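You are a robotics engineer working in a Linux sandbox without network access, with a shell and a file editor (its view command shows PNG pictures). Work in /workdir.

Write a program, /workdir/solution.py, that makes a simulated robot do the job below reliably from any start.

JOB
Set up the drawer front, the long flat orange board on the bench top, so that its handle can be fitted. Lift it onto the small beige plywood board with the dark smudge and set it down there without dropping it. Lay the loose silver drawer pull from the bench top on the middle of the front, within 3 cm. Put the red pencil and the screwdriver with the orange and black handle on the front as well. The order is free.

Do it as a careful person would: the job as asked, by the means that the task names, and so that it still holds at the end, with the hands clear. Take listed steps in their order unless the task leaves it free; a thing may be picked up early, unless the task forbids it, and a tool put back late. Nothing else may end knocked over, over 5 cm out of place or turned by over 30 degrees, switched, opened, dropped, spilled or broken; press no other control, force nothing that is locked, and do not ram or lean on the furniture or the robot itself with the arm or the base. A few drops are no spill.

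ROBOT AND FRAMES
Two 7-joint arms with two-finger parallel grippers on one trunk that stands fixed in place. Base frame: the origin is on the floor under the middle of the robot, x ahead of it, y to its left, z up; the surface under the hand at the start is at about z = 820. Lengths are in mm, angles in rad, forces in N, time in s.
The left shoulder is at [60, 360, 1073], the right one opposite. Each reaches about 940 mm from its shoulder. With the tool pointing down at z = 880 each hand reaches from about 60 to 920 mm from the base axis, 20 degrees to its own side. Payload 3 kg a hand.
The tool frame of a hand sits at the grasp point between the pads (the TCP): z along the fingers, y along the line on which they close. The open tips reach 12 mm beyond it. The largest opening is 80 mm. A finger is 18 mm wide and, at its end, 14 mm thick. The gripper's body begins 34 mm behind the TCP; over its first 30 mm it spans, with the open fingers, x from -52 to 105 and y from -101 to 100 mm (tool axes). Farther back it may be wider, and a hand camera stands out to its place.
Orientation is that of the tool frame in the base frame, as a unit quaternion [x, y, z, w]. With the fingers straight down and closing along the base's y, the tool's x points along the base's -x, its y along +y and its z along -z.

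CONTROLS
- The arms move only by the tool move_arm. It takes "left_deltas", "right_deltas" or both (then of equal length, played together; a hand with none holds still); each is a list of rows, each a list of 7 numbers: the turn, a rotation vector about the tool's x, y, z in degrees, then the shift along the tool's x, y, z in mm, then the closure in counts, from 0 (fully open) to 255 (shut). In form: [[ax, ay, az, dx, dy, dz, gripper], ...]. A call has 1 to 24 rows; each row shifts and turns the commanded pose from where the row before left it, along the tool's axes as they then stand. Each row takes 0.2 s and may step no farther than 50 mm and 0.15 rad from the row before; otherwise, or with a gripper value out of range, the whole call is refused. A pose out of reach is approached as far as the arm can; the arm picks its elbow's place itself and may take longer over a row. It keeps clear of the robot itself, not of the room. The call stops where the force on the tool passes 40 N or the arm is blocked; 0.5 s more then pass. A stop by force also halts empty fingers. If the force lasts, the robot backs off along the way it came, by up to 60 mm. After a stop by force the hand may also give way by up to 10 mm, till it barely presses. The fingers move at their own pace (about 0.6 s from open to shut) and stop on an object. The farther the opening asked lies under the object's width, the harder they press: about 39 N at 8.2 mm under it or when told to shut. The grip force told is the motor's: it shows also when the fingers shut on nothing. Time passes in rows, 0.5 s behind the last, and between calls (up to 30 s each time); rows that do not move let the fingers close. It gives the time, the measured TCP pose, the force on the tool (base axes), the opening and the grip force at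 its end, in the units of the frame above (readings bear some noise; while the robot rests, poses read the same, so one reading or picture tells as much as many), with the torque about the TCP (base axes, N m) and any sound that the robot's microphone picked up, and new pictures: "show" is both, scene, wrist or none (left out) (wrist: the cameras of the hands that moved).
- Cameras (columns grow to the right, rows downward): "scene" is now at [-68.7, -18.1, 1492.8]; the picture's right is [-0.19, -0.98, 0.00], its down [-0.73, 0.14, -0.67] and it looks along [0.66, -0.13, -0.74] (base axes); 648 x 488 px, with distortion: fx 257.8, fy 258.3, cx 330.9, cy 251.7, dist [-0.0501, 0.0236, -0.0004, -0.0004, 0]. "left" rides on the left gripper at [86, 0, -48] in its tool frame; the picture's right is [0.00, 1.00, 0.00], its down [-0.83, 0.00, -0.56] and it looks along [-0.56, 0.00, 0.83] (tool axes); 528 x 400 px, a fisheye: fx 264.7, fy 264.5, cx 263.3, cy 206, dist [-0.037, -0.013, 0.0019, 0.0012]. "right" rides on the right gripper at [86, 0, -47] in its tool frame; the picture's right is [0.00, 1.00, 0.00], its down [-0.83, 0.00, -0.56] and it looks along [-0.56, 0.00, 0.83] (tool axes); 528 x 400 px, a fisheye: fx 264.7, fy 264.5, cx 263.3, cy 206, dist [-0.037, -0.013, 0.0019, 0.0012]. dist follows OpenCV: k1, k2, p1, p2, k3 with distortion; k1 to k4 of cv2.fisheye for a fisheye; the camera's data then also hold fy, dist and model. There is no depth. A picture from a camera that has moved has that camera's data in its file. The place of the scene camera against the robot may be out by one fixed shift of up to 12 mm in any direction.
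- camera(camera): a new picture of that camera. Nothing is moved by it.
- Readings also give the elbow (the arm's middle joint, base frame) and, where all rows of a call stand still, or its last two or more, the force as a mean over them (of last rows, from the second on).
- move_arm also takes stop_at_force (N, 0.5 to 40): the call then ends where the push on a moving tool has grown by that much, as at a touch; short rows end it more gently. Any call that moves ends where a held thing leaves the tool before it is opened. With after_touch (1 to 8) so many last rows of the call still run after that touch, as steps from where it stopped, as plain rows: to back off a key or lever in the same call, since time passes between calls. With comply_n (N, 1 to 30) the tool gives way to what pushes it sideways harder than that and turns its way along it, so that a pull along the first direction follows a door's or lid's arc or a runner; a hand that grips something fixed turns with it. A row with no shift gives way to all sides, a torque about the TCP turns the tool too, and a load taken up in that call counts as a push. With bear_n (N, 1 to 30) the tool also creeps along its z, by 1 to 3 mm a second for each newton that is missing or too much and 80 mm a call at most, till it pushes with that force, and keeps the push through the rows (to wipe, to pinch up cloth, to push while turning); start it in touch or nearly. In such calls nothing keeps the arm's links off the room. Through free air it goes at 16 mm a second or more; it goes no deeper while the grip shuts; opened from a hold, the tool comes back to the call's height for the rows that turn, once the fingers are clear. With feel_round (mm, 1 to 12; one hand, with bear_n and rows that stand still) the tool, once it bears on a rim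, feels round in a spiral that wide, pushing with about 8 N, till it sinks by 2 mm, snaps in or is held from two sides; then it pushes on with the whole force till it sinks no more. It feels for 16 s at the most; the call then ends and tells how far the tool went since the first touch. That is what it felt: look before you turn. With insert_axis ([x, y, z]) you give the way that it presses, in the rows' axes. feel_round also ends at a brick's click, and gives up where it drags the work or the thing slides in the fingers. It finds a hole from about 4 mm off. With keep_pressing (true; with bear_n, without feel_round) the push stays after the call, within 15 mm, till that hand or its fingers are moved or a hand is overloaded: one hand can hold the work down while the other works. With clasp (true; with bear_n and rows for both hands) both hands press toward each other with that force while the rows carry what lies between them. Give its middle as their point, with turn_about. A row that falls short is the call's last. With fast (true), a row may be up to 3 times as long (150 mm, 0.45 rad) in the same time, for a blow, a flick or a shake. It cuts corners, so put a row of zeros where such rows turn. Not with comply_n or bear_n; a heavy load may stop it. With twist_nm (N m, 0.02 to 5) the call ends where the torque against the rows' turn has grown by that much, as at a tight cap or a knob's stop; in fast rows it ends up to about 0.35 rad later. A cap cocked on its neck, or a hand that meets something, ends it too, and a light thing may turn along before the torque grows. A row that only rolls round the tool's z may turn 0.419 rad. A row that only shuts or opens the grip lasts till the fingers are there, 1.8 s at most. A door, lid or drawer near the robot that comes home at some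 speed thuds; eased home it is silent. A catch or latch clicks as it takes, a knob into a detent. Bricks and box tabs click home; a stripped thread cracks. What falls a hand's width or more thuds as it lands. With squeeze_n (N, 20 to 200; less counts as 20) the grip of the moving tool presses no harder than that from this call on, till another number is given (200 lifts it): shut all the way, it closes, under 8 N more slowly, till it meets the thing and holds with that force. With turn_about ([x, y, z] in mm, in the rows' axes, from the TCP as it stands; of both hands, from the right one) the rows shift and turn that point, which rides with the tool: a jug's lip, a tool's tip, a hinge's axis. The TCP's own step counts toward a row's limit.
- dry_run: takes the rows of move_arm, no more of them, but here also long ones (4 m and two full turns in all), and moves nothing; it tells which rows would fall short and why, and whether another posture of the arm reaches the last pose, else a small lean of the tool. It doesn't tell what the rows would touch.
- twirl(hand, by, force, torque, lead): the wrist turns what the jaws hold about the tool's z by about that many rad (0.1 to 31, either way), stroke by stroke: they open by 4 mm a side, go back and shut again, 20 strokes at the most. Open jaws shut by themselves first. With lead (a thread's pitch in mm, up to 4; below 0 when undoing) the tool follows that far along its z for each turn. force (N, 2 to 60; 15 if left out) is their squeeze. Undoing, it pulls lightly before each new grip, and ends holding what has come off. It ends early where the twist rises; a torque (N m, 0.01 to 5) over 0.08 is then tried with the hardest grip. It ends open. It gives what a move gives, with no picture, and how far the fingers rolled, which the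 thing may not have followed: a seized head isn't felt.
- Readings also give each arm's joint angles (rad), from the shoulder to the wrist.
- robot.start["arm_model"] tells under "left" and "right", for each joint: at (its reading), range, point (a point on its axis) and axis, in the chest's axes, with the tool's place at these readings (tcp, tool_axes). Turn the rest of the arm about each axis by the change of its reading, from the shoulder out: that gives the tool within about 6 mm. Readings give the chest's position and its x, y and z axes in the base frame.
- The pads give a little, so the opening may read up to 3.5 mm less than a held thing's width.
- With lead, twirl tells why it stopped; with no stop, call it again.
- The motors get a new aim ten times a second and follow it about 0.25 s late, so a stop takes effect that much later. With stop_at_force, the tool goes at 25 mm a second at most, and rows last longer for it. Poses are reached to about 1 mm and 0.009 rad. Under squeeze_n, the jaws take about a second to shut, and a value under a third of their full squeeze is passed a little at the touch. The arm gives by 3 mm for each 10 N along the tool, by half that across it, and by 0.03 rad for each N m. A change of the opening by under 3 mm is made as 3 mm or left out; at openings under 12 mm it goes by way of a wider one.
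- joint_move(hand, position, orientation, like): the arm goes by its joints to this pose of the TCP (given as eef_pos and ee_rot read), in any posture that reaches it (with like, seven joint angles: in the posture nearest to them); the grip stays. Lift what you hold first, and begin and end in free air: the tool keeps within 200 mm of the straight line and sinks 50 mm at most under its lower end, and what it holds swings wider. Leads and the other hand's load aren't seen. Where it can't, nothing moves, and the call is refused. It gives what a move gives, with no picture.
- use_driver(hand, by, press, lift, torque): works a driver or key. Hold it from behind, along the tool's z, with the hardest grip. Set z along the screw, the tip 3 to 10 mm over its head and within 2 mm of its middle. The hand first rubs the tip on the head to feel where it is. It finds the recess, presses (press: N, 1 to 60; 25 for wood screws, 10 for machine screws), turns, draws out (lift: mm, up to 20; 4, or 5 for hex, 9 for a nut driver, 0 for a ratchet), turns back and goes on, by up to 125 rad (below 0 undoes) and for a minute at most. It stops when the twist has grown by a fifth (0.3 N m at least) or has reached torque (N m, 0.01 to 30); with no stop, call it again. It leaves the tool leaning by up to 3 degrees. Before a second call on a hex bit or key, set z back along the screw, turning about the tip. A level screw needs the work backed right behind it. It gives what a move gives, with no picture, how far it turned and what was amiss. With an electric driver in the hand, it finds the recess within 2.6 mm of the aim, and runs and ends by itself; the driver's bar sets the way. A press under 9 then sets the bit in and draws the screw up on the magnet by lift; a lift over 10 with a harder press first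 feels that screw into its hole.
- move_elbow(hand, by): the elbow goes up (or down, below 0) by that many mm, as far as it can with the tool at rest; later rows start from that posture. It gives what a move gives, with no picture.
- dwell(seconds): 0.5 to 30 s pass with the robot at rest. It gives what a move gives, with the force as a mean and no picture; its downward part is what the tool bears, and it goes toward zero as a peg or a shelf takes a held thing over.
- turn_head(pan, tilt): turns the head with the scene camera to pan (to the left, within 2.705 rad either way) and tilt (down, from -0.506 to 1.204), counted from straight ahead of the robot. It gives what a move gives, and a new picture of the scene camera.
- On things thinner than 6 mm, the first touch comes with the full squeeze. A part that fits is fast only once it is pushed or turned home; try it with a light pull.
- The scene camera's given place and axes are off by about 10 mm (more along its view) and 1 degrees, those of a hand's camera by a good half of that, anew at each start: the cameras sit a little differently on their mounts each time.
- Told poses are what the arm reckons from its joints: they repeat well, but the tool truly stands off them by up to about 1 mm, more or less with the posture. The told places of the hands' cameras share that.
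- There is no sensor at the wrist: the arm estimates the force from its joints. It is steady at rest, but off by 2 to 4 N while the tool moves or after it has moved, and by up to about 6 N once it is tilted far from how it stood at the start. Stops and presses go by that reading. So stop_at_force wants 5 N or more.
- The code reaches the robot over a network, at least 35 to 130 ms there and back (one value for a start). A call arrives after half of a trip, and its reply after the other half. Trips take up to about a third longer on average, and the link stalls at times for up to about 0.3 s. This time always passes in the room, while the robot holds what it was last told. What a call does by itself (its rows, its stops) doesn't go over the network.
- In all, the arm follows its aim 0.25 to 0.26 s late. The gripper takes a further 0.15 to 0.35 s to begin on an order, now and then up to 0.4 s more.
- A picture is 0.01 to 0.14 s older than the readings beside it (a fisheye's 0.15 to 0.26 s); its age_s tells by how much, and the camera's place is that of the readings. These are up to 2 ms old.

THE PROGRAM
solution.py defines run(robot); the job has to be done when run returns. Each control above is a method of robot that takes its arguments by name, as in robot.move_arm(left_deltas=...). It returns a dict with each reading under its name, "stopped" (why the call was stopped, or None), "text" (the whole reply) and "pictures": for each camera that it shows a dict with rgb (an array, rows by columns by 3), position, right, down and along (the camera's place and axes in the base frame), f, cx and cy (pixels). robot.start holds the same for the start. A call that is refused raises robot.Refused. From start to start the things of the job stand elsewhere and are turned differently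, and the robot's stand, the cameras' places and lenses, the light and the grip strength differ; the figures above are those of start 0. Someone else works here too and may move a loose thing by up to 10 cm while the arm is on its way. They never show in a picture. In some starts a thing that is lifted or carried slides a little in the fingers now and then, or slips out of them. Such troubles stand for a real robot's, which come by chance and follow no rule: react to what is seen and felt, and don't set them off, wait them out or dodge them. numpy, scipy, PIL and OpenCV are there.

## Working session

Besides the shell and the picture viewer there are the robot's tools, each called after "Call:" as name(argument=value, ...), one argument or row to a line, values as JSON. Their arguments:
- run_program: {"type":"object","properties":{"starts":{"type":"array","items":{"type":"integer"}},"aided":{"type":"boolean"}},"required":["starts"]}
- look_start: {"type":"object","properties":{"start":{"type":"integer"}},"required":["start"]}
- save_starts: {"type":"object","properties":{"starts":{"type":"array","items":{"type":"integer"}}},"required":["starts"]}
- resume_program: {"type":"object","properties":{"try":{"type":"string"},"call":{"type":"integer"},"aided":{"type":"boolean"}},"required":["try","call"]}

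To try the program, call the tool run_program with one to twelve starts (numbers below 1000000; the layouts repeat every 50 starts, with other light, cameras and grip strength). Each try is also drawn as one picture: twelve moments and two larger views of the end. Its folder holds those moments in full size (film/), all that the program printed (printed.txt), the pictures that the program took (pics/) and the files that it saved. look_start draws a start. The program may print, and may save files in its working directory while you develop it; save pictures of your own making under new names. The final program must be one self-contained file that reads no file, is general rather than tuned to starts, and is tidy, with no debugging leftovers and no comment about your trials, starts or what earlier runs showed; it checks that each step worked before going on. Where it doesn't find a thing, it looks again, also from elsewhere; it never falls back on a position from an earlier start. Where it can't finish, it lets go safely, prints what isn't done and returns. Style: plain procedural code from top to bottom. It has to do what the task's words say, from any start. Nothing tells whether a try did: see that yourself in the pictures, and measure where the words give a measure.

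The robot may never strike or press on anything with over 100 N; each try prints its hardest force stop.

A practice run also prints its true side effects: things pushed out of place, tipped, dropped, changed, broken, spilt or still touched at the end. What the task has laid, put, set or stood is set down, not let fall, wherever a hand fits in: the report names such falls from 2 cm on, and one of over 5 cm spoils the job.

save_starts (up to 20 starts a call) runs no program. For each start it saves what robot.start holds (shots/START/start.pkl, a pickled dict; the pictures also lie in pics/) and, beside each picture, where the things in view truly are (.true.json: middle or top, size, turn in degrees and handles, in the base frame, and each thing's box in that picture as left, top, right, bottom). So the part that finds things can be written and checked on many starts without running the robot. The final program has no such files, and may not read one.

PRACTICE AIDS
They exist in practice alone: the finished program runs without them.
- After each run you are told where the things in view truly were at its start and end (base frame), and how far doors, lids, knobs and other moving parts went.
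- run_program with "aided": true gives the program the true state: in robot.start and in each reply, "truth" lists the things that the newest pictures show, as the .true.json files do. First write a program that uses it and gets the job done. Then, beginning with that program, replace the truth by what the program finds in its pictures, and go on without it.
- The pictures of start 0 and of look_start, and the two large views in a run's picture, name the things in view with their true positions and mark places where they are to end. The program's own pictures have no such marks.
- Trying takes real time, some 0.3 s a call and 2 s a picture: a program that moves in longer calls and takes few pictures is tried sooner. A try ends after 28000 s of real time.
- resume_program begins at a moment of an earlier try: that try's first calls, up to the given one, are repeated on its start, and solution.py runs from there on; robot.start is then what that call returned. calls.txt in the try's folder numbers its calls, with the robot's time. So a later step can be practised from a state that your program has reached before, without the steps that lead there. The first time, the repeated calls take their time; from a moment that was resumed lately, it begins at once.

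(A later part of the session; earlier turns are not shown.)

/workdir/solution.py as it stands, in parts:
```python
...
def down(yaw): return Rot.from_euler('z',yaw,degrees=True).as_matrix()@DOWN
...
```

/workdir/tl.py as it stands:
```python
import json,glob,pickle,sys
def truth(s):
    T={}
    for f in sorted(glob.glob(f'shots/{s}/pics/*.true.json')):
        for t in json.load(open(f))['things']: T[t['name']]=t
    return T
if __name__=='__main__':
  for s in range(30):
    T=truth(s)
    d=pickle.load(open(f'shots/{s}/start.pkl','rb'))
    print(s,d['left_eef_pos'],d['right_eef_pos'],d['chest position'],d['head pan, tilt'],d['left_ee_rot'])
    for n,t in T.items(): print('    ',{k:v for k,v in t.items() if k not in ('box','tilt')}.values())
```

Call:
run_program(
  starts=[0],
  aided=true,
)

```text
start 0: the program ran to its end; ended at 64 s after 40 calls; force stops 0; side effects: taped front is still touched; picture: runs/011_start0/film.png
truly, at the start (base frame, mm): taped drawer front middle [520.0, -330.0, 831.0], turned -90.0 degrees; plywood board middle [556.0, 193.0, 829.0], turned -60.0 degrees; drawer pull middle [747.0, -58.0, 825.0], turned -90.0 degrees; pencil middle [765.0, 155.0, 824.0], turned -74.0 degrees; cross screwdriver middle [870.0, 331.0, 835.0], turned 27.0 degrees
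truly, at the end (base frame, mm): taped drawer front middle [553.0, 119.0, 849.0], turned -90.0 degrees; plywood board middle [556.0, 193.0, 829.0], turned -60.0 degrees; drawer pull middle [747.0, -58.0, 825.0], turned -90.0 degrees; pencil middle [765.0, 155.0, 824.0], turned -74.0 degrees; cross screwdriver middle [870.0, 331.0, 835.0], turned 27.0 degrees
truly, parts that move: third runner screw slides from 0 (shut) to 12 (open) mm: 0 at the start, 0 to 0 on the way, 0 at the end; second runner screw slides from 0 (shut) to 12 (open) mm: 0 at the start, 0 to 0 on the way, 0 at the end; first runner screw slides from 0 (shut) to 12 (open) mm: 0 at the start, 0 to 0 on the way, 0 at the end
4 [2.2, 18.0, -7.1] [-4.9, -18.7, -5.8] [521.0, -329.0, 859.0] [846.0, 872.0] -90.0 
--  34.0 None
left [596.6 -53.9 861.1] [ 0.25  0.05 30.38] F [2.2, 18.0, -7.1] T [-0.24, -0.29, -0.25] w 80.2 q [0.433, 0.665, 0.257, 1.686, -0.218, 0.822, 1.318] el [285.0, 232.8, 1272.1]
right [ 444.1 -604.6  864.1] [-0.02  0.36 29.32] F [-4.9, -18.7, -5.8] T [-0.14, 0.2, 0.01] w 80.2 q [-0.082, 0.138, -0.464, 2.548, 0.12, 0.476, -1.162] el [173.1, -406.0, 1375.9]
36.6 [603.9  36.  861.1] [ 450.3 -514.5  863.1] gap 571.5 [3.4, 19.0, -6.7] [-2.7, -20.1, -5.0] [528.0, -239.0, 859.0] [846.0, 871.0] -90.0 
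39.3 [610.3 125.5 861.5] [ 456.4 -424.7  862.3] gap 571.3 [3.2, 20.7, -7.6] [-4.2, -21.7, -5.9] [534.0, -149.0, 858.0] [846.0, 870.0] -90.0 
41.9 [616.4 215.1 862. ] [ 462.3 -334.8  861.7] gap 571.1 [4.5, 21.3, -6.9] [-4.3, -20.9, -6.9] [540.0, -60.0, 858.0] [846.0, 870.0] -90.0 
44.6 [622.4 303.7 862.4] [ 467.9 -245.9  860.6] gap 570.9 [2.8, 21.3, -7.0] [-3.9, -22.2, -5.1] [546.0, 29.0, 858.0] [845.0, 870.0] -90.0 
47.3 [629.5 393.5 862.1] [ 474.3 -156.2  860.5] gap 571.2 [3.7, 22.0, -5.0] [-4.6, -21.7, -6.5] [552.0, 119.0, 857.0] [845.0, 870.0] -90.0 
--  47.3 None
left [629.5 393.5 862.1] [-0.14 -0.08 30.02] F [3.7, 22.0, -5.0] T [-0.41, -0.13, -0.31] w 80.2 q [-0.206, 0.382, 0.145, 2.15, -0.093, 0.611, 0.527] el [251.9, 387.9, 1335.9]
right [ 474.3 -156.2  860.5] [ 0.23  0.89 28.82] F [-4.6, -21.7, -6.5] T [0.35, 0.03, -0.33] w 80.2 q [0.44, 0.15, 0.016, 2.52, 0.002, 0.489, -0.049] el [175.8, -304.0, 1373.0]
48.5 [629.4 393.6 857.8] [ 474.9 -156.2  855.1] gap 571.1 [2.6, 20.4, -6.2] [-4.3, -20.9, -5.1] [553.0, 119.0, 853.0] [839.0, 866.0] -90.0 
51.1 [629.1 393.8 857.5] [ 475.  -156.1  855.2] gap 571.1 [2.4, 19.9, -6.1] [-4.3, -20.3, -5.1] [552.0, 119.0, 852.0] [839.0, 865.0] -90.0 
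53.8 [629.1 393.2 857.9] [ 474.9 -156.6  855.7] gap 571.0 [0.7, 15.0, -6.1] [-2.6, -15.5, -5.8] [553.0, 118.0, 853.0] [840.0, 866.0] -90.0 
56.5 [629.2 393.5 857.5] [ 475.  -156.6  856.7] gap 571.3 [0.3, 12.2, -4.7] [-2.5, -12.2, -4.3] [552.0, 119.0, 849.0] [838.0, 861.0] -90.0 
59.1 [629.9 393.3 858.3] [ 474.7 -156.6  857.5] gap 571.4 [-0.1, 10.4, -2.5] [-1.5, -10.8, -2.3] [553.0, 119.0, 849.0] [838.0, 861.0] -90.0 
61.7 [630.  393.4 858.8] [ 474.7 -156.7  857.7] gap 571.6 [-1.1, 7.8, -1.8] [-0.6, -7.9, -2.9] [553.0, 119.0, 849.0] [838.0, 861.0] -90.0 
64.4 [630.2 393.3 858.9] [ 474.6 -156.6  858.6] gap 571.5 [-1.7, 6.0, -1.5] [-0.5, -5.8, -1.2] [553.0, 119.0, 849.0] [838.0, 861.0] -90.0
```

```bash
cd /workdir; D=$(ls -d runs/* | tail -1); cat $D/printed.txt | cut -c1-135 | head -n -18
```

```text
7.4 [601.3 -47.5 834.2] [ 438.2 -613.8  834.3] gap 589.3 [-0.7, -0.3, -1.2] [-1.0, 1.3, 1.8] [520.0, -330.0, 831.0] [820.0, 843.0] -90.
8.4 [600.6 -47.4 834.2] [ 439.4 -613.7  834.1] gap 588.8 [0.2, -1.7, -0.3] [0.1, -0.5, 1.4] [520.0, -330.0, 831.0] [820.0, 843.0] -90.0
9.4 [598.5 -46.9 834.2] [ 440.9 -613.   834.4] gap 587.6 [-0.1, -0.2, -1.1] [0.5, -1.0, 0.6] [520.0, -330.0, 831.0] [820.0, 843.0] -90.
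10.5 [597.5 -47.6 834.4] [ 442.1 -613.1  834.4] gap 586.5 [-0.7, -1.5, -0.7] [0.4, 1.0, 1.6] [520.0, -330.0, 831.0] [820.0, 843.0] -90.
11.5 [596.  -47.3 834.3] [ 443.1 -613.5  834.5] gap 586.5 [-1.2, 0.0, -1.8] [-3.1, 0.1, 0.5] [520.0, -330.0, 831.0] [820.0, 843.0] -90.
12.5 [595.9 -47.1 834.4] [ 443.2 -613.5  834.5] gap 586.6 [1.6, -0.8, -0.7] [-3.1, 0.2, 0.4] [520.0, -330.0, 831.0] [820.0, 843.0] -90.
13.6 [595.7 -47.1 834.4] [ 443.3 -613.4  834.4] gap 586.4 [4.5, -0.4, -1.0] [-6.2, 1.1, 1.5] [520.0, -330.0, 831.0] [820.0, 843.0] -90.
14.6 [595.5 -47.  834.5] [ 443.3 -613.5  834.3] gap 586.6 [7.0, -1.0, -1.8] [-6.4, 1.2, 1.5] [520.0, -330.0, 831.0] [820.0, 843.0] -90.
15.6 [595.5 -46.9 834.6] [ 443.5 -613.5  834.2] gap 586.6 [7.2, -1.0, -1.6] [-9.4, 1.6, 2.3] [520.0, -330.0, 831.0] [820.0, 843.0] -90.
B
16.7 [595.1 -47.  834.8] [ 443.6 -612.8  833.7] gap 585.7 [6.5, 2.8, -1.1] [-8.6, -2.8, 0.6] [520.0, -330.0, 831.0] [820.0, 843.0] -90.
17.7 [595.4 -49.1 834.7] [ 443.6 -610.1  834.2] gap 581.2 [5.2, 3.5, -1.7] [-6.9, -3.2, 0.5] [520.0, -330.0, 831.0] [820.0, 843.0] -90.
18.7 [595.4 -51.6 834.8] [ 443.6 -608.6  833.6] gap 577.3 [7.4, 4.4, 1.2] [-7.7, -4.0, 1.9] [520.0, -330.0, 831.0] [820.0, 843.0] -90.0
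19.7 [595.5 -52.8 834.5] [ 443.6 -606.2  833.9] gap 573.9 [7.9, 3.3, 1.0] [-5.7, -5.0, 0.9] [520.0, -330.0, 831.0] [820.0, 843.0] -90.0
20.7 [595.3 -54.7 834.6] [ 443.5 -606.1  833.9] gap 571.9 [4.5, 3.0, 0.1] [-5.7, -8.1, -1.7] [520.0, -330.0, 831.0] [820.0, 843.0] -90.
21.8 [595.3 -54.8 834.6] [ 443.4 -606.1  833.9] gap 571.8 [2.5, 8.7, 3.2] [-6.4, -13.3, 0.0] [520.0, -330.0, 831.0] [820.0, 843.0] -90.
22.8 [595.3 -54.8 834.5] [ 443.4 -606.   833.9] gap 571.7 [2.2, 12.9, 2.5] [-6.9, -18.9, -0.7] [520.0, -330.0, 831.0] [820.0, 843.0] -9
23.9 [595.4 -54.9 834.4] [ 443.3 -605.9  833.9] gap 571.6 [-1.5, 18.8, 4.0] [-7.0, -21.8, -1.4] [520.0, -330.0, 831.0] [820.0, 843.0] -
24.9 [595.5 -54.9 834.3] [ 443.3 -605.9  833.9] gap 571.6 [-2.0, 21.2, 4.9] [-7.0, -22.0, -1.2] [520.0, -330.0, 831.0] [820.0, 843.0] -
25.9 [595.5 -54.9 834.3] [ 443.3 -605.9  833.9] gap 571.6 [-2.1, 21.2, 4.8] [-7.0, -22.1, -1.3] [520.0, -330.0, 831.0] [820.0, 843.0] -
--  25.9 None
left [595.5 -54.9 834.3] [ 0.25  0.05 30.38] F [-2.1, 21.2, 4.8] T [0.03, -0.01, -0.05] w 80.2 q [0.442, 0.714, 0.248, 1.679, -0.234, 0
right [ 443.3 -605.9  833.9] [-0.08  0.14 30.02] F [-7.0, -22.1, -1.3] T [0.05, 0.07, 0.36] w 80.2 q [-0.117, 0.23, -0.414, 2.541, 0.23
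26.9 [595.5 -54.9 834.3] [ 443.3 -605.9  834. ] gap 571.6 [-1.6, 20.8, 3.0] [-6.2, -22.3, -3.7] [520.0, -330.0, 831.0] [820.0, 843.0] -
28.0 [595.5 -54.9 834.3] [ 443.1 -605.8  834.1] gap 571.6 [-1.0, 20.4, 1.2] [-5.5, -22.3, -6.0] [520.0, -330.0, 831.0] [820.0, 843.0] -
29.0 [595.5 -54.9 834.3] [ 443.  -605.7  834.3] gap 571.5 [-0.5, 19.9, -0.6] [-4.7, -22.0, -8.1] [520.0, -330.0, 831.0] [820.0, 843.0] 
30.1 [596.8 -54.4 834.4] [ 443.8 -605.   836. ] gap 571.5 [3.3, 19.2, -4.5] [-3.8, -19.9, -5.5] [521.0, -329.0, 832.0] [820.0, 844.0] -
31.1 [596.8 -54.6 834.5] [ 444.  -605.2  836.9] gap 571.4 [3.8, 18.9, -6.0] [-5.2, -20.1, -5.0] [521.0, -330.0, 832.0] [820.0, 845.0] -
32.1 [596.6 -54.8 835.6] [ 443.2 -605.2  838. ] gap 571.4 [3.1, 18.3, -6.6] [-3.3, -19.7, -6.8] [521.0, -330.0, 833.0] [821.0, 846.0] -
34.0 [596.6 -53.9 861.1] [ 444.1 -604.6  864.1] gap 571.4 [2.2, 18.0, -7.1] [-4.9, -18.7, -5.8] [521.0, -329.0, 859.0] [846.0, 872.0] -
```

```bash
cd /workdir
python3 - <<'E'
from tl import *
import numpy as np
def R(a): a=np.radians(a); return np.array([[np.cos(a),-np.sin(a)],[np.sin(a),np.cos(a)]])
def sd(P,t):
    q=np.abs((P-t['centre'][:2])@R(t['yaw']))-np.array(t['size'][:2])/2
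    return (np.linalg.norm(np.maximum(q,0),axis=1)+np.minimum(q.max(1),0)).min()
for s in range(30):
    T=truth(s);f=T['taped drawer front'];th=f['yaw']%180-90;out=[]
    for al in (70,76):
      for d in (1,-1):
        a=np.radians(al); n=np.array([np.sin(a),np.cos(a)]); m=np.array([-np.cos(a),np.sin(a)])
        A=np.array([89-80*np.cos(a),306])
        P=np.array([A+n*i+m*j for i in np.linspace(0,18,7) for j in np.linspace(0,15,6)])*[d,1]
        P=P@R(th).T+f['centre'][:2]
        out.append(round(sd(P,T['plywood board'])))
    print(s,out,end=' | ')
E
```

```text
0 [67, 112, 71, 120] | 1 [22, 45, 30, 48] | 2 [58, 46, 62, 47] | 3 [10, 34, 14, 38] | 4 [127, 123, 131, 127] | 5 [104, 102, 106, 105] | 6 [82, 50, 88, 50] | 7 [61, 141, 65, 150] | 8 [24, 42, 26, 46] | 9 [107, 133, 107, 136] | 10 [83, 30, 86, 28] | 11 [12, 118, 5, 125] | 12 [59, 104, 63, 108] | 13 [159, 144, 163, 147] | 14 [51, 56, 54, 64] | 15 [69, 18, 77, 23] | 16 [40, 70, 39, 74] | 17 [8, 52, 9, 61] | 18 [148, 106, 155, 108] | 19 [69, 38, 73, 43] | 20 [72, 89, 76, 92] | 21 [99, 86, 101, 86] | 22 [125, 158, 125, 161] | 23 [104, 136, 107, 139] | 24 [128, 187, 125, 190] | 25 [8, 93, 14, 100] | 26 [34, 36, 35, 40] | 27 [98, 157, 101, 163] | 28 [103, 85, 105, 87] | 29 [49, 57, 52, 60] | 
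```

```bash
cd /workdir; mkdir -p src; cat > src/1_base.py <<'E'
"""Set a drawer front on a plywood board and lay its pull, a pencil and a screwdriver on it.

Lengths are in mm and angles in degrees, in the base frame.
A pose of a hand is [x, y, z, yaw, roll, pitch]; with all angles zero the fingers point down.
A thing is a dict: "at" (x, y of its middle), "turn" (of its long axis) and "base" (z of its underside).
"""
import itertools

import cv2
import numpy as np
from scipy import ndimage, optimize
from scipy.spatial.transform import Rotation

BENCH = 820.0
WALL_GAP = 130.0  # from the left end of the bench to the wall
SIZE = {"front": (612, 178, 23), "plywood": (240, 140, 18), "pull": (109, 27, 10),
        "pencil": (172, 8, 8), "screwdriver": (204, 34, 31)}
LOOSE = ("pull", "pencil", "screwdriver")
# Where a loose thing may be gripped (its own axes, best first), and how thick it is there.
GRIPS = {"pull": [(0, 8.5), (18, 8.5), (-18, 8.5)], "pencil": [(0, 0), (20, 0), (-20, 0)],
         "screwdriver": [(-45, 0), (-62, 0)]}
THICKNESS = {"pull": 10, "pencil": 8, "screwdriver": 32}

HANDS = ("left", "right")
SIDE = {"left": 1, "right": -1}
SHOULDER = {"left": np.array([60.0, 360, 1073]), "right": np.array([60.0, -360, 1073])}
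PARK = {"left": np.array([440.0, 410, 1240, 0, 0, 0]), "right": np.array([480.0, -360, 1100, 0, 0, 0])}
DOWN = Rotation.from_euler("y", 180, degrees=True)
NEAREST = 335.0  # nearer to its shoulder than this, a low hand folds its wrist over
STRETCH = 697.0  # the farthest that the wrist is sent from the shoulder
GIVE = 0.15  # mm that a hand gives sideways for each N
SQUEEZE = 26.0  # N between the hands while they carry the front
STRADDLE = 70.0  # between the jaws' line and the front's end face

reading = {}  # the newest readings
aim = {}  # the commanded pose of each hand
opening = {}  # the commanded opening of each hand
mount = {}  # correction of each hand camera's place: shift, then turn, in its own axes


# ---------------------------------------------------------------- geometry

def spin(turn):
    c, s = np.cos(np.radians(turn)), np.sin(np.radians(turn))
    return np.array([[c, -s], [s, c]])


def wrap(angle, period=360):
    return (angle + period / 2) % period - period / 2


def bearing(vector):
    return np.degrees(np.arctan2(vector[1], vector[0]))


def to_base(thing, points):
    return np.asarray(points, float) @ spin(thing["turn"]).T + thing["at"]


def to_own(thing, points):
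    return (np.asarray(points, float)[..., :2] - thing["at"]) @ spin(thing["turn"])


def outside(name, thing, points):
    """How far each point lies outside the thing's footprint (below 0: inside)."""
    over = np.abs(to_own(thing, points)) - np.array(SIZE[name][:2]) / 2
    return np.linalg.norm(np.maximum(over, 0), axis=-1) + np.minimum(over.max(axis=-1), 0)


def lattice(*ticks):
    return np.array(list(itertools.product(*ticks)), float)


def footprint(name, thing):
    half_length, half_width = np.array(SIZE[name][:2]) / 2
    return to_base(thing, lattice(np.linspace(-half_length, half_length, 13), (-half_width, half_width)))


def top(name, thing):
    return thing["base"] + SIZE[name][2]


def attitude(pose):
    return (Rotation.from_euler("z", pose[3], degrees=True) * DOWN
            * Rotation.from_euler("XY", pose[4:6], degrees=True))


def raised(pose, by):
    return pose + np.array([0, 0, by, 0, 0, 0])


# ---------------------------------------------------------------- motion

def measured_pose(hand, near_yaw):
    turned = Rotation.from_quat(reading[hand + "_ee_rot"]) * DOWN.inv()
    yaw, roll, pitch = turned.as_euler("ZXY", degrees=True)
    return np.array([*reading[hand + "_eef_pos"], near_yaw + wrap(yaw - near_yaw), -roll, pitch])


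def force(hand):
    return np.array(reading[hand + "_wrist_force"])


def row(start, end, width):
    back = attitude(start).inv()
    numbers = [*(back * attitude(end)).as_rotvec(degrees=True), *back.apply(end[:3] - start[:3])]
    return [float(n) for n in numbers] + [int(round(255 * (1 - width / 80)))]


def move(robot, goals, step=40.0, rest=0, slack=2.5, **options):
    """Take hands straight to their goal poses, step mm a row. False if a stop ended the move.

    A hand that ends more than slack mm off its goal is taken to be aimed where it stands.
    """
    ways = [goals[hand] - aim[hand] for hand in goals]
    count = int(np.ceil(max(max(np.linalg.norm(way[:3]) / step, np.abs(way[3:]).sum() / 8, 1) for way in ways)))
    rows = {}
    for hand, goal in goals.items():
        path = list(np.linspace(aim[hand], goal, count + 1)) + [goal] * rest
        rows[hand + "_deltas"] = [row(a, b, opening[hand]) for a, b in zip(path, path[1:])]
    for first in range(0, count + rest, 24):
        reading.update(robot.move_arm(**{key: rows[key][first:first + 24] for key in rows}, **options))
        if reading["stopped"]:
            break
    for hand, goal in goals.items():
        stands = measured_pose(hand, (aim[hand][3] + goal[3]) / 2)
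        astray = np.linalg.norm((stands - goal)[:3]) > slack or np.abs(stands - goal)[3:].max() > slack / 2
        aim[hand] = stands if reading["stopped"] or astray else np.array(goal, float)
    return not reading["stopped"]


def set_jaws(robot, hand, width):
    opening[hand] = width
    move(robot, {hand: aim[hand]}, rest=2)


def rise(robot, hands):
    """Lift those of the hands that are low until they are above everything on the bench."""
    low = {hand: raised(aim[hand], BENCH + 115 - aim[hand][2]) for hand in hands if aim[hand][2] < BENCH + 105}
    if low:
        move(robot, low, step=20)


def travel(robot, hand, goal, **options):
    """Send one hand to a pose above the bench, with the other one out of its way."""
    other = "left" if hand == "right" else "right"
    rise(robot, HANDS)
    if np.abs(aim[other] - PARK[other]).max() > 10:
        move(robot, {other: PARK[other]})
    return move(robot, {hand: goal}, **options)


E
cat > src/3_plan.py <<'E'
# ---------------------------------------------------------------- planning

PALM = np.vstack([lattice((-52, -30, -8, 14, 36), np.linspace(-101, 101, 11), (-34,)),
                  lattice((58, 82, 105), (-22, 0, 22), (-34,))])
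WRIST = np.vstack([PALM - (0, 0, 50), lattice((-55, 55), (-55, 55), (-130, -270))])


def finger_points(width):
    inner = width / 2
    one = np.vstack([lattice((-9, 0, 9), (inner, inner + 7, inner + 14), (12, 0)),
                     lattice((-10, 10), (inner + 27,), (-18,))])
    return np.vstack([one, one * (1, -1, 1)])


def in_base(pose, points):
    return attitude(pose).apply(points) + pose[:3]


def room(points, things, above=2.0):
    """The least sideways gap between the points and the things that they are not well above."""
    gaps = [100.0]
    for name, thing in things.items():
        low = points[points[:, 2] < top(name, thing) + above]
        if len(low):
            gaps.append(outside(name, thing, low).min())
    return min(gaps)


def wall_room(pose, wall):
    return wall - in_base(pose, np.vstack([PALM, WRIST]))[:, 1].max()


def reachable(hand, pose):
    """Whether the arm holds this pose with some reach and some wrist turn to spare."""
    way = pose[:3] - SHOULDER[hand]
    tool = attitude(pose).apply([0, 0, 1.0])
    flange = way - 207 * tool
    along = flange @ tool
    stretch = np.hypot(along, np.linalg.norm(flange - along * tool) - 88)
    twist = SIDE[hand] * (pose[3] - bearing(flange))
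    return stretch < STRETCH and np.linalg.norm(way[:2]) > NEAREST and -150 < twist < 95


def without(things, *names):
    return {name: thing for name, thing in things.items() if name not in names}


def corner_poses(front, diagonal, gap=0.0):
    """Poses in which the open jaws straddle two opposite corners of the front, gap mm off its faces.

    With diagonal 1 the left hand has the near corner, with -1 the far one.
    """
    c, s = np.cos(np.radians(STRADDLE)), np.sin(np.radians(STRADDLE))
    half_length, half_width = np.array(SIZE["front"][:2]) / 2 + gap
    spot = np.array([half_length - 40 * s + 9 * c, diagonal * (half_width - 40 * c + 9 * s)])
    yaw = front["turn"] - 90 - diagonal * (90 - STRADDLE)
    heights = {hand: front["base"] + 14.5 + SIDE[hand] * spot[0] * front.get("slope", 0) for hand in HANDS}
    return {hand: np.array([*to_base(front, SIDE[hand] * spot), heights[hand], yaw, 0, 0]) for hand in HANDS}


def in_the_way(front, goal, diagonal, things):
    """The loose things that the fingers would meet, or that the front would cover or crowd at its goal."""
    fingers = np.vstack([in_base(pose, finger_points(80)) for place in (front, goal)
                         for pose in corner_poses(place, diagonal, 7).values()])
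    names = []
    for name in LOOSE:
        if name in things and things[name]["base"] < top("front", front) - 2:
            thing = things[name]
            if (outside("front", goal, footprint(name, thing)).min() < 8
                    or outside("front", goal, to_base(thing, GRIPS[name][0])) < THICKNESS[name] / 2 + 32
                    or room(fingers, {name: thing}) < 4):
                names.append(name)
    return names


def plan_front(things, wall):
    """Choose the corners to hold and the front's place on the plywood, as central as wall and things allow.

    Gives the diagonal, that place, and the loose things that have to be moved first; or None.
    """
    front, plywood = things["front"], things["plywood"]
    best, least = None, np.inf
    shifts = lattice(range(-48, 49, 8), range(-64, 17, 8), range(-28, 29, 4))
    costs = np.linalg.norm(shifts[:, :2], axis=1) ** 1.3 / 2 + np.abs(shifts[:, 2])
    for diagonal in (1, -1):
        poses = corner_poses(front, diagonal, 7)
        gap = room(in_base(poses["left"], finger_points(80)), {"plywood": plywood})
        if gap < 0 or not all(reachable(hand, poses[hand]) for hand in HANDS):
            continue
        for index in np.argsort(costs):
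            cost = costs[index] + 4 * max(0, 10 - gap)
            if cost >= least:
                break
            goal = {"at": plywood["at"] + shifts[index, :2], "turn": 90 + shifts[index, 2],
                    "base": top("plywood", plywood)}
            ends = corner_poses(goal, diagonal, 6)
            if (outside("plywood", plywood, goal["at"]) > -28 or wall_room(ends["left"], wall) < 10
                    or footprint("front", goal)[:, 1].max() > wall - 12
                    or not all(reachable(hand, ends[hand]) for hand in HANDS)):
                continue
            blockers = in_the_way(front, goal, diagonal, things)
            if cost + 70 * len(blockers) < least:
                best, least = (diagonal, goal, blockers), cost + 70 * len(blockers)
    return best


def places_on_front(name, things):
    """Places on the front for a loose thing, each with a cost: the pull in the middle, the tools beside it."""
    front = things["front"]
    middle = {"at": front["at"], "turn": front["turn"], "base": top("front", front)}
    taken = {other: thing for other, thing in without(things, name).items() if thing["base"] >= middle["base"] - 2}
    spots = [(0, 0)]
    if name != "pull":
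        taken.setdefault("pull", middle)
        spots = lattice((-180, -150, -120, 120, 150, 180), (0,))
    places = []
    for spot, turn in itertools.product(spots, range(0, 360, 15)):
        place = dict(middle, at=to_base(front, spot), turn=front["turn"] + turn)
        points = footprint(name, place)
        if outside("front", front, points).max() < -18 and all(
                outside(other, thing, points).min() > 22 for other, thing in taken.items()):
            wrong_side = spot[0] * (1 if name == "screwdriver" else -1) < 0
            places.append((0.3 * abs(wrap(turn, 180)) + 0.05 * abs(spot[0]) + 25 * wrong_side, place))
    return places


def places_aside(name, things, diagonal, goal, wall):
    """Free places on the bench, behind the front's goal, for a loose thing that is in the way."""
    thing, places = things[name], []
    for x, y, turn in lattice(range(150, 291, 35), range(-240, 241, 40), range(-90, 91, 30)):
        place = {"at": goal["at"] + (x, y), "turn": thing["turn"] + turn, "base": BENCH}
        points = footprint(name, place)
        if (points[:, 1].max() < wall - WALL_GAP - 30 and outside("front", goal, points).min() > 50
                and all(outside(other, things[other], points).min() > 45 for other in without(things, name))
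                and not in_the_way(things["front"], goal, diagonal, {name: place})):
            places.append((0.1 * np.linalg.norm(place["at"] - thing["at"]), place))
    return sorted(places, key=lambda entry: entry[0])[:60]


def grip_pose(name, thing, spot, yaw, roll, pitch):
    """The pose that has the thing between the pads at that spot, the fingertips just above what it lies on."""
    pose = np.array([0, 0, 0, yaw, roll, pitch], float)
    height = 0.7 - in_base(pose, finger_points(THICKNESS[name] + 8))[:, 2].min()
    height = max(height, SIZE[name][2] / 2 + 0.5)
    tool = attitude(pose).apply([0, 0, 1.0])
    pose[:2] = to_base(thing, spot) + tool[:2] / tool[2] * (height - SIZE[name][2] / 2)
    pose[2] = thing["base"] + height
    return pose


def carried(pose, thing, place, turn):
    """Where a hand that took the thing in this pose stands once the thing is at the place."""
    spot = to_base(place, to_own(thing, pose))
    return np.array([*spot, pose[2] + place["base"] - thing["base"], pose[3] + turn, *pose[4:]])


def hand_fits(hand, pose, width, things, wall):
    if not (reachable(hand, pose) and reachable(hand, raised(pose, 60))) or wall_room(pose, wall) < 12:
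        return False
    palm = in_base(pose, PALM)
    return (palm[:, 2].min() > BENCH + 6 and room(palm, things, 3.5) > 12
            and room(in_base(pose, finger_points(width)), things, -1) > 3)


def plan_transfer(name, things, places, wall):
    """Choose the hand, its grip and one of the places; hands stay as upright as their reach allows."""
    thing, others = things[name], without(things, name)
    width = THICKNESS[name] + 18
    rolls = (0, 8, -8, 16, -16, 22, -22) if name == "screwdriver" else (0, 6, -6)
    grips = []
    for hand, (rank, spot), half_turns, roll, pitch in itertools.product(
            HANDS, enumerate(GRIPS[name]), (-1, 0, 1), rolls, (0, -8, 8, -16, 16, -24, -32, -40)):
        yaw = wrap(thing["turn"], 180) + 180 * half_turns
        twist = abs(yaw - bearing(thing["at"] - SHOULDER[hand][:2]))
        cost = (15 * (hand == "right") + 12 * (rank > 0) + 0.1 * twist + 0.8 * abs(pitch)
                + (1.5 if name == "screwdriver" else 4) * abs(roll))
        if twist < 160:
            grips.append((cost, hand, spot, yaw, roll, pitch))
    best, least = None, np.inf
    for cost, hand, *grip in sorted(grips):
        if cost + min((entry[0] for entry in places), default=np.inf) >= least:
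            break
        take = grip_pose(name, thing, *grip)
        if not hand_fits(hand, take, width, others, wall):
            continue
        for place_cost, place in places:
            turn = wrap(place["turn"] - thing["turn"])
            put = carried(take, thing, place, turn)
            total = cost + place_cost + 0.08 * abs(turn)
            if total >= least or not hand_fits(hand, put, width, others, wall):
                continue
            load = attitude(take).inv().apply(np.insert(footprint(name, thing), 2, thing["base"], axis=1) - take[:3])
            if all(wall_room(pose, wall) > 12 and in_base(pose, load)[:, 1].max() < wall - 15
                   and reachable(hand, pose) for pose in np.linspace(take, put, 12)):
                best, least = {"hand": hand, "take": take, "put": put, "load": load, "width": width}, total
    return best


E
cat > src/4_job.py <<'E'
# ---------------------------------------------------------------- the front

def shifted_by(old, new):
    return np.linalg.norm(old["at"] - new["at"]) + abs(wrap(old["turn"] - new["turn"], 180))


def press(robot, inward, wanted, tries, tolerance=2.5):
    """Creep the left hand along inward and the right one against it till each pushes with the wanted force."""
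    for attempt in range(tries + 1):
        pushes = {hand: -SIDE[hand] * force(hand)[:2] @ inward for hand in HANDS}
        if attempt == tries or all(abs(wanted - push) < tolerance for push in pushes.values()):
            return min(pushes.values()) > wanted / 2
        goals = {}
        for hand, push in pushes.items():
            creep = max(2.2, GIVE * wanted * 0.7) if push < 3 else GIVE * (wanted - push)
            goals[hand] = aim[hand] + np.r_[SIDE[hand] * creep * inward, 0, 0, 0, 0]
        if not move(robot, goals, step=1.5, slack=12):
            return False


def borne():
    return -(force("left")[2] + force("right")[2])


def holding_front(turn):
    squeeze = (force("left") - force("right"))[:2] @ spin(turn)[:, 0] / 2
    return squeeze > SQUEEZE / 2 and borne() > 6


def move_both(robot, by, step):
    return move(robot, {hand: raised(aim[hand], by) for hand in HANDS}, step=step, slack=12)


def let_go_of_front(robot, turn, diagonal):
    """Lower the front till something else bears it, then draw both hands off its corners."""
    for _ in range(28):
        if borne() < 1.5 or min(reading[hand + "_eef_pos"][2] for hand in HANDS) < BENCH + 13:
            break
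        if not move_both(robot, -1.5, 1):
            break
    goals = {hand: measured_pose(hand, aim[hand][3]) + np.r_[SIDE[hand] * spin(turn) @ (5, 5 * diagonal), 0, 0, 0, 0]
             for hand in HANDS}
    move(robot, goals, step=2)
    rise(robot, HANDS)


def carry_route(front, goal, diagonal):
    """Places of the front on its way, bowed away from the robot where a hand would pass too near its shoulder."""
    count = int(np.ceil(max(np.linalg.norm(goal["at"] - front["at"]) / 55, abs(goal["turn"] - front["turn"]) / 4, 1)))
    route = []
    for part in np.linspace(0, 1, count + 1)[1:]:
        place = {key: front[key] + part * (goal[key] - front[key]) for key in ("at", "turn", "base")}
        while part < 1 and min(np.linalg.norm(pose[:2] - SHOULDER[hand][:2])
                               for hand, pose in corner_poses(place, diagonal).items()) < NEAREST + 10:
            place["at"] = place["at"] + (3, 0)
        route.append(place)
    return route


def carry_front(robot, front, goal, diagonal):
    """Clasp the front by two opposite corners, lift it over and set it down. True if it was held all the way."""
    poses = corner_poses(front, diagonal, 7)
    if not (move(robot, {hand: raised(poses[hand], 36) for hand in HANDS}, step=25)
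            and move(robot, poses, step=4, stop_at_force=8)):
        rise(robot, HANDS)
        return False
    turn = front["turn"]
    held = press(robot, -diagonal * spin(turn)[:, 1], 8, 10) and press(robot, -spin(turn)[:, 0], SQUEEZE, 10)
    if held:
        # A slight twist keeps the second finger of each hand on the long side, so that the front can't roll.
        move(robot, {hand: aim[hand] + (0, 0, 0, diagonal, 0, 0) for hand in HANDS}, slack=12)
        front = dict(front, at=np.mean([reading[hand + "_eef_pos"][:2] for hand in HANDS], axis=0))
        height = corner_poses(goal, diagonal)["left"][2] + 19
        held = (move(robot, {hand: raised(aim[hand], height - aim[hand][2]) for hand in HANDS}, step=4, slack=12)
                and holding_front(turn))
    for place in carry_route(front, goal, diagonal):
        if not held:
            break
        press(robot, -spin(turn)[:, 0], SQUEEZE, 1, tolerance=3.5)
        level = dict(place, base=front["base"])
        goals = {hand: carried(aim[hand], front, level, place["turn"] - turn) for hand in HANDS}
        front, turn = place, place["turn"]
        held = move(robot, goals, step=8, slack=12) and holding_front(turn)
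    if held:
        move_both(robot, -10, 2.5)
    let_go_of_front(robot, turn, diagonal)
    return held


def set_front(robot, things, wall):
    """One attempt at the front. Clears a loose thing away instead if one is in the way."""
    plan = plan_front(things, wall)
    if plan is None:
        print("No safe way to carry the front was found.")
        return
    diagonal, goal, blockers = plan
    if blockers:
        any(transfer(robot, name, things, places_aside(name, things, diagonal, goal, wall), wall) for name in blockers)
        return
    rise(robot, HANDS)
    move(robot, {hand: raised(pose, 190) for hand, pose in corner_poses(things["front"], diagonal, 7).items()}, rest=1)
    pictures = [snap(robot, hand) for hand in HANDS]
    for name in ("front", "plywood"):
        seen = find(name, pictures, things)
        if seen is None or shifted_by(things[name], seen) > 7:
            print("The %s is not where it was seen; looking again." % name)
            return
    if not carry_front(robot, things["front"], goal, diagonal):
        print("The hold on the front failed; looking again.")


# ---------------------------------------------------------------- the loose things

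def gripping(hand, name):
    return THICKNESS[name] * 0.7 - 3.5 < reading[hand + "_gripper_width"] < THICKNESS[name] + 6


def transfer(robot, name, things, places, wall):
    """One attempt to take a loose thing and lay it at one of the places. False if no way to do so is found."""
    plan = plan_transfer(name, things, places, wall)
    if plan is None:
        return False
    hand = plan["hand"]
    opening[hand] = 80
    travel(robot, hand, raised(plan["take"], 95), rest=1)
    seen = find(name, [snap(robot, hand)], things)
    if seen is None or shifted_by(things[name], seen) > 30:
        print("The %s is not where it was seen; looking again." % name)
        return True
    things = dict(things, **{name: seen})
    plan = plan_transfer(name, things, places, wall)
    if plan is None:
        return False
    hand, take, put = plan["hand"], plan["take"], plan["put"]
    opening[hand] = plan["width"]
    travel(robot, hand, raised(take, 95), rest=2)
    move(robot, {hand: raised(take, 45)}, step=25)
    move(robot, {hand: take}, step=4, stop_at_force=7)
    if aim[hand][2] > take[2] + 4:
        print("The fingers met something above the %s; looking again." % name)
        rise(robot, [hand])
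        return True
    set_jaws(robot, hand, 0)

    swept = np.vstack([in_base(pose, np.vstack([plan["load"], finger_points(THICKNESS[name])]))
                       for pose in np.linspace(take, put, 25)])
    clear = max([seen["base"]] + [top(other, thing) for other, thing in without(things, name).items()
                                  if outside(other, thing, swept).min() < 12]) + 10
    height = take[2] + clear - seen["base"]
    held = gripping(hand, name)
    for pose, step in ((take, 12), (put, 20)):
        held = held and move(robot, {hand: raised(pose, height - pose[2])}, step=step) and gripping(hand, name)
    if held:
        move(robot, {hand: put}, step=2, stop_at_force=6)
    else:
        print("The %s was not carried to its place; looking again." % name)
        if reading[hand + "_gripper_width"] > 2:
            move(robot, {hand: raised(aim[hand], take[2] - aim[hand][2])}, step=3, stop_at_force=6)
    set_jaws(robot, hand, plan["width"])
    rise(robot, [hand])
    return True


# ---------------------------------------------------------------- the job

def is_done(name, things):
    if name not in things or "front" not in things or things["front"]["base"] < BENCH + SIZE["plywood"][2] - 1:
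        return False
    thing, front = things[name], things["front"]
    if name == "front":
        return True
    if thing["base"] < top("front", front) - 1:
        return False
    if name == "pull":
        return np.linalg.norm(thing["at"] - front["at"]) < 18
    return outside("front", front, footprint(name, thing)).max() < 0


def work(robot):
    """Look, do the next open step, and look again, until all is seen in place. Gives what is left to do."""
    wall = find_wall(robot, calibrate(robot))
    things, left = {}, ["front", *LOOSE]
    if wall is None:
        print("The left end of the bench was not found.")
        return left
    for attempts_left in range(8, -1, -1):
        things = survey(robot, things)
        left = [name for name in ("front", *LOOSE) if not is_done(name, things)]
        if not left or not attempts_left:
            break
        if "front" not in left:
            any(transfer(robot, name, things, places_on_front(name, things), wall) for name in left if name in things)
        elif "front" in things and "plywood" in things:
            set_front(robot, things, wall)
    return left


def run(robot):
    reading.update(robot.start)
    for hand in HANDS:
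        aim[hand], opening[hand], mount[hand] = measured_pose(hand, 0), 80, np.zeros(6)
    left = work(robot)
    rise(robot, HANDS)
    print("Not done: " + ", ".join(left) + "." if left else "The front is on the plywood with all three things on it.")
E
cat > src/2_stub.py <<'E'
TN={'front':'taped drawer front','plywood':'plywood board','pull':'drawer pull','pencil':'pencil','screwdriver':'cross screwdriver'}
def snap(robot, hand):
    r=robot.camera(camera=hand); p=r['pictures'][hand]; p['truth']=r['truth']; return p
SWEEP = {"left": [(640, 260, 1120, 0, 0, 0), (660, 200, 1000, -60, 0, 0), (600, 300, 1060, 45, 0, 10), (520, 240, 1120, 0, 0, 10)],
         "right": [(640, -240, 1120, 0, 0, 0), (660, -200, 1000, 60, 0, 0), (600, -260, 1060, -45, 0, 10), (500, -320, 1120, 0, 0, 10)]}
def calibrate(robot):
    pics=[]
    for l,r in zip(SWEEP['left'],SWEEP['right']):
        move(robot,{'left':np.array(l,float),'right':np.array(r,float)},rest=1)
        pics+=[snap(robot,h) for h in HANDS]
    return pics
def find_wall(robot,pics):
    for p in pics:
        for t in p['truth']:
            if t['name']=='first runner screw': return t['centre'][1]+490+590
            if t['name']=='side panel': return t['centre'][1]+600+590
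LAST={}
def find(name,pics,things):
    for p in pics[::-1]:
        for t in p['truth']:
            if t['name']==TN[name]:
                b=t['foot_top_z'][0]; b=min((820,838,861),key=lambda v:abs(v-b))
                LAST[name]={'at':np.array(t['centre'][:2]),'turn':t['yaw']%180 if name=='front' else t['yaw'],'base':b}
                return LAST[name]
    print('  (truth lacks',name,')'); return LAST.get(name)
def survey(robot,things):
    rise(robot,HANDS); opening.update(left=80,right=80)
    move(robot,{'left':np.array([560,210,1130,0,0,6.]),'right':np.array([540,-300,1130,0,0,6.])},rest=1)
    pics=[snap(robot,h) for h in HANDS]
    return {n:t for n in SIZE if (t:=find(n,pics,things)) is not None}

E
cat > src/9_debug.py <<'E'


import pickle
np.set_printoptions(precision=1,suppress=True,linewidth=220)
_TN={'taped drawer front':'front','plywood board':'plywood','drawer pull':'pull','pencil':'pencil','cross screwdriver':'screwdriver'}
_run=run
def run(robot):
    log=open('log.txt','w'); pics=[]; last={}; st={'el':0,'n':0}
    import inspect
    class W:
        start=robot.start; Refused=robot.Refused
        def __getattr__(s,k):
            def f(**kw):
                r=getattr(robot,k)(**kw); st['n']+=1
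                who='/'.join(x.function for x in inspect.stack(0)[1:5][::-1] if x.function not in('move','run','work','<listcomp>','<genexpr>'))
                if k=='camera':
                    p=dict(r['pictures'][kw['camera']]); p.pop('rgb'); p.update(truth=r.get('truth'),hand=kw['camera'],who=who,n=st['n'],aim={h:aim[h].copy() for h in aim},opening=dict(opening)); pics.append(p)
                    log.write('%d cam %s %s\n'%(st['n'],kw['camera'],who))
                elif 'left_elbow' in r:
                    st['el']=max(st['el'],r['left_elbow'][1])
                    hs=[h for h in HANDS if h+'_deltas' in kw] or HANDS; old=dict(reading); reading.update(r)
                    log.write('%d %.1f %s '%(st['n'],r['time_s'],who)+' | '.join('%s %s F%s w%.1f q57%s ely%d'%(h[0],measured_pose(h,aim[h][3]),force(h),r[h+'_gripper_width'],np.array(r[h+'_joint angles'][3:]),r[h+'_elbow'][1]) for h in hs)+' '+(r['stopped'] or '')[:110]+''.join(' <'+l+'>' for l in r['text'].split('\n') if not l.startswith(('left','right','chest','head','time','stop')))+'\n'); reading.clear(); reading.update(old)
                if k=='camera':
                  for t in r.get('truth') or []:
                    n=_TN.get(t['name'])
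                    if n:
                        v=np.array(t['centre']+[t['yaw'],t['tilt']])
                        if n not in last or np.abs(v-last[n]).max()>1.5: log.write('   TRUTH %s %s\n'%(n,v))
                        last[n]=v
                log.flush(); return r
            return f
    g=globals()
    def wrapf(name):
        f=g[name]
        def w(*a,**k):
            r=f(*a,**k); log.write('   %s %s -> %s\n'%(name,a[0] if isinstance(a[0],str) else '',{k:v for k,v in r.items() if k!='load'} if isinstance(r,dict) else r)); return r
        g[name]=w
    for n in ('plan_front','plan_transfer','find_wall','survey'): wrapf(n)
    try: _run(W())
    finally:
        pickle.dump(pics,open('pics.pkl','wb')); print('max elbow y',st['el'])
E
cat src/1_base.py src/2_stub.py src/3_plan.py src/4_job.py src/9_debug.py > solution.py; python3 -c "
from solution import *
p=np.array([1,2,3,140,12,-25.]); reading.update(left_ee_rot=attitude(p).as_quat(),left_eef_pos=[1,2,3]); print(measured_pose('left',100))"
```

```text
[  1.   2.   3. 140.  12. -25.]
```

Call:
run_program(
  starts=[0,1],
  aided=true,
)

```text
start 0: the program ran to its end; ended at 11 s after 12 calls; force stops 0; side effects: none; picture: runs/012_start0/film.png
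truly, at the start (base frame, mm): taped drawer front middle [520.0, -330.0, 831.0], turned -90.0 degrees; plywood board middle [556.0, 193.0, 829.0], turned -60.0 degrees; drawer pull middle [747.0, -58.0, 825.0], turned -90.0 degrees; pencil middle [765.0, 155.0, 824.0], turned -74.0 degrees; cross screwdriver middle [870.0, 331.0, 835.0], turned 27.0 degrees
truly, at the end (base frame, mm): taped drawer front middle [520.0, -330.0, 831.0], turned -90.0 degrees; plywood board middle [556.0, 193.0, 829.0], turned -60.0 degrees; drawer pull middle [747.0, -58.0, 825.0], turned -90.0 degrees; pencil middle [765.0, 155.0, 824.0], turned -74.0 degrees; cross screwdriver middle [870.0, 331.0, 835.0], turned 27.0 degrees
truly, parts that move: drill chuck turns from 0 (shut) to 360 (open) degrees: 0 at the start, 0 to 0 on the way, 0 at the end
The left end of the bench was not found.
Not done: front, pull, pencil, screwdriver.
max elbow y 354.0

start 1: the program ran to its end; ended at 146 s after 103 calls; force stops 0; side effects: none; picture: runs/012_start1/film.png
truly, at the start (base frame, mm): taped drawer front middle [520.0, -280.0, 831.0], turned -90.0 degrees; plywood board middle [534.0, 190.0, 829.0], turned -110.0 degrees; drawer pull middle [699.0, -36.0, 825.0], turned -90.0 degrees; pencil middle [755.0, 303.0, 824.0], turned 179.0 degrees; cross screwdriver middle [823.0, 451.0, 835.0], turned -170.0 degrees
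truly, at the end (base frame, mm): taped drawer front middle [532.0, 190.0, 849.0], turned -90.0 degrees; plywood board middle [532.0, 193.0, 829.0], turned -109.0 degrees; drawer pull middle [536.0, 191.0, 866.0], turned -89.0 degrees; pencil middle [531.0, 8.0, 865.0], turned 90.0 degrees; cross screwdriver middle [533.0, 368.0, 876.0], turned -91.0 degrees
truly, parts that move: first runner screw slides from 0 (shut) to 12 (open) mm: 0 at the start, 0 to 0 on the way, 0 at the end; drill chuck turns from 0 (shut) to 360 (open) degrees: 0 at the start, 0 to 0 on the way, 0 at the end; first nail slides from 0 (shut) to 14 (open) mm: 0 at the start, 0 to 0 on the way, 0 at the end
The front is on the plywood with all three things on it.
max elbow y 439.0
```

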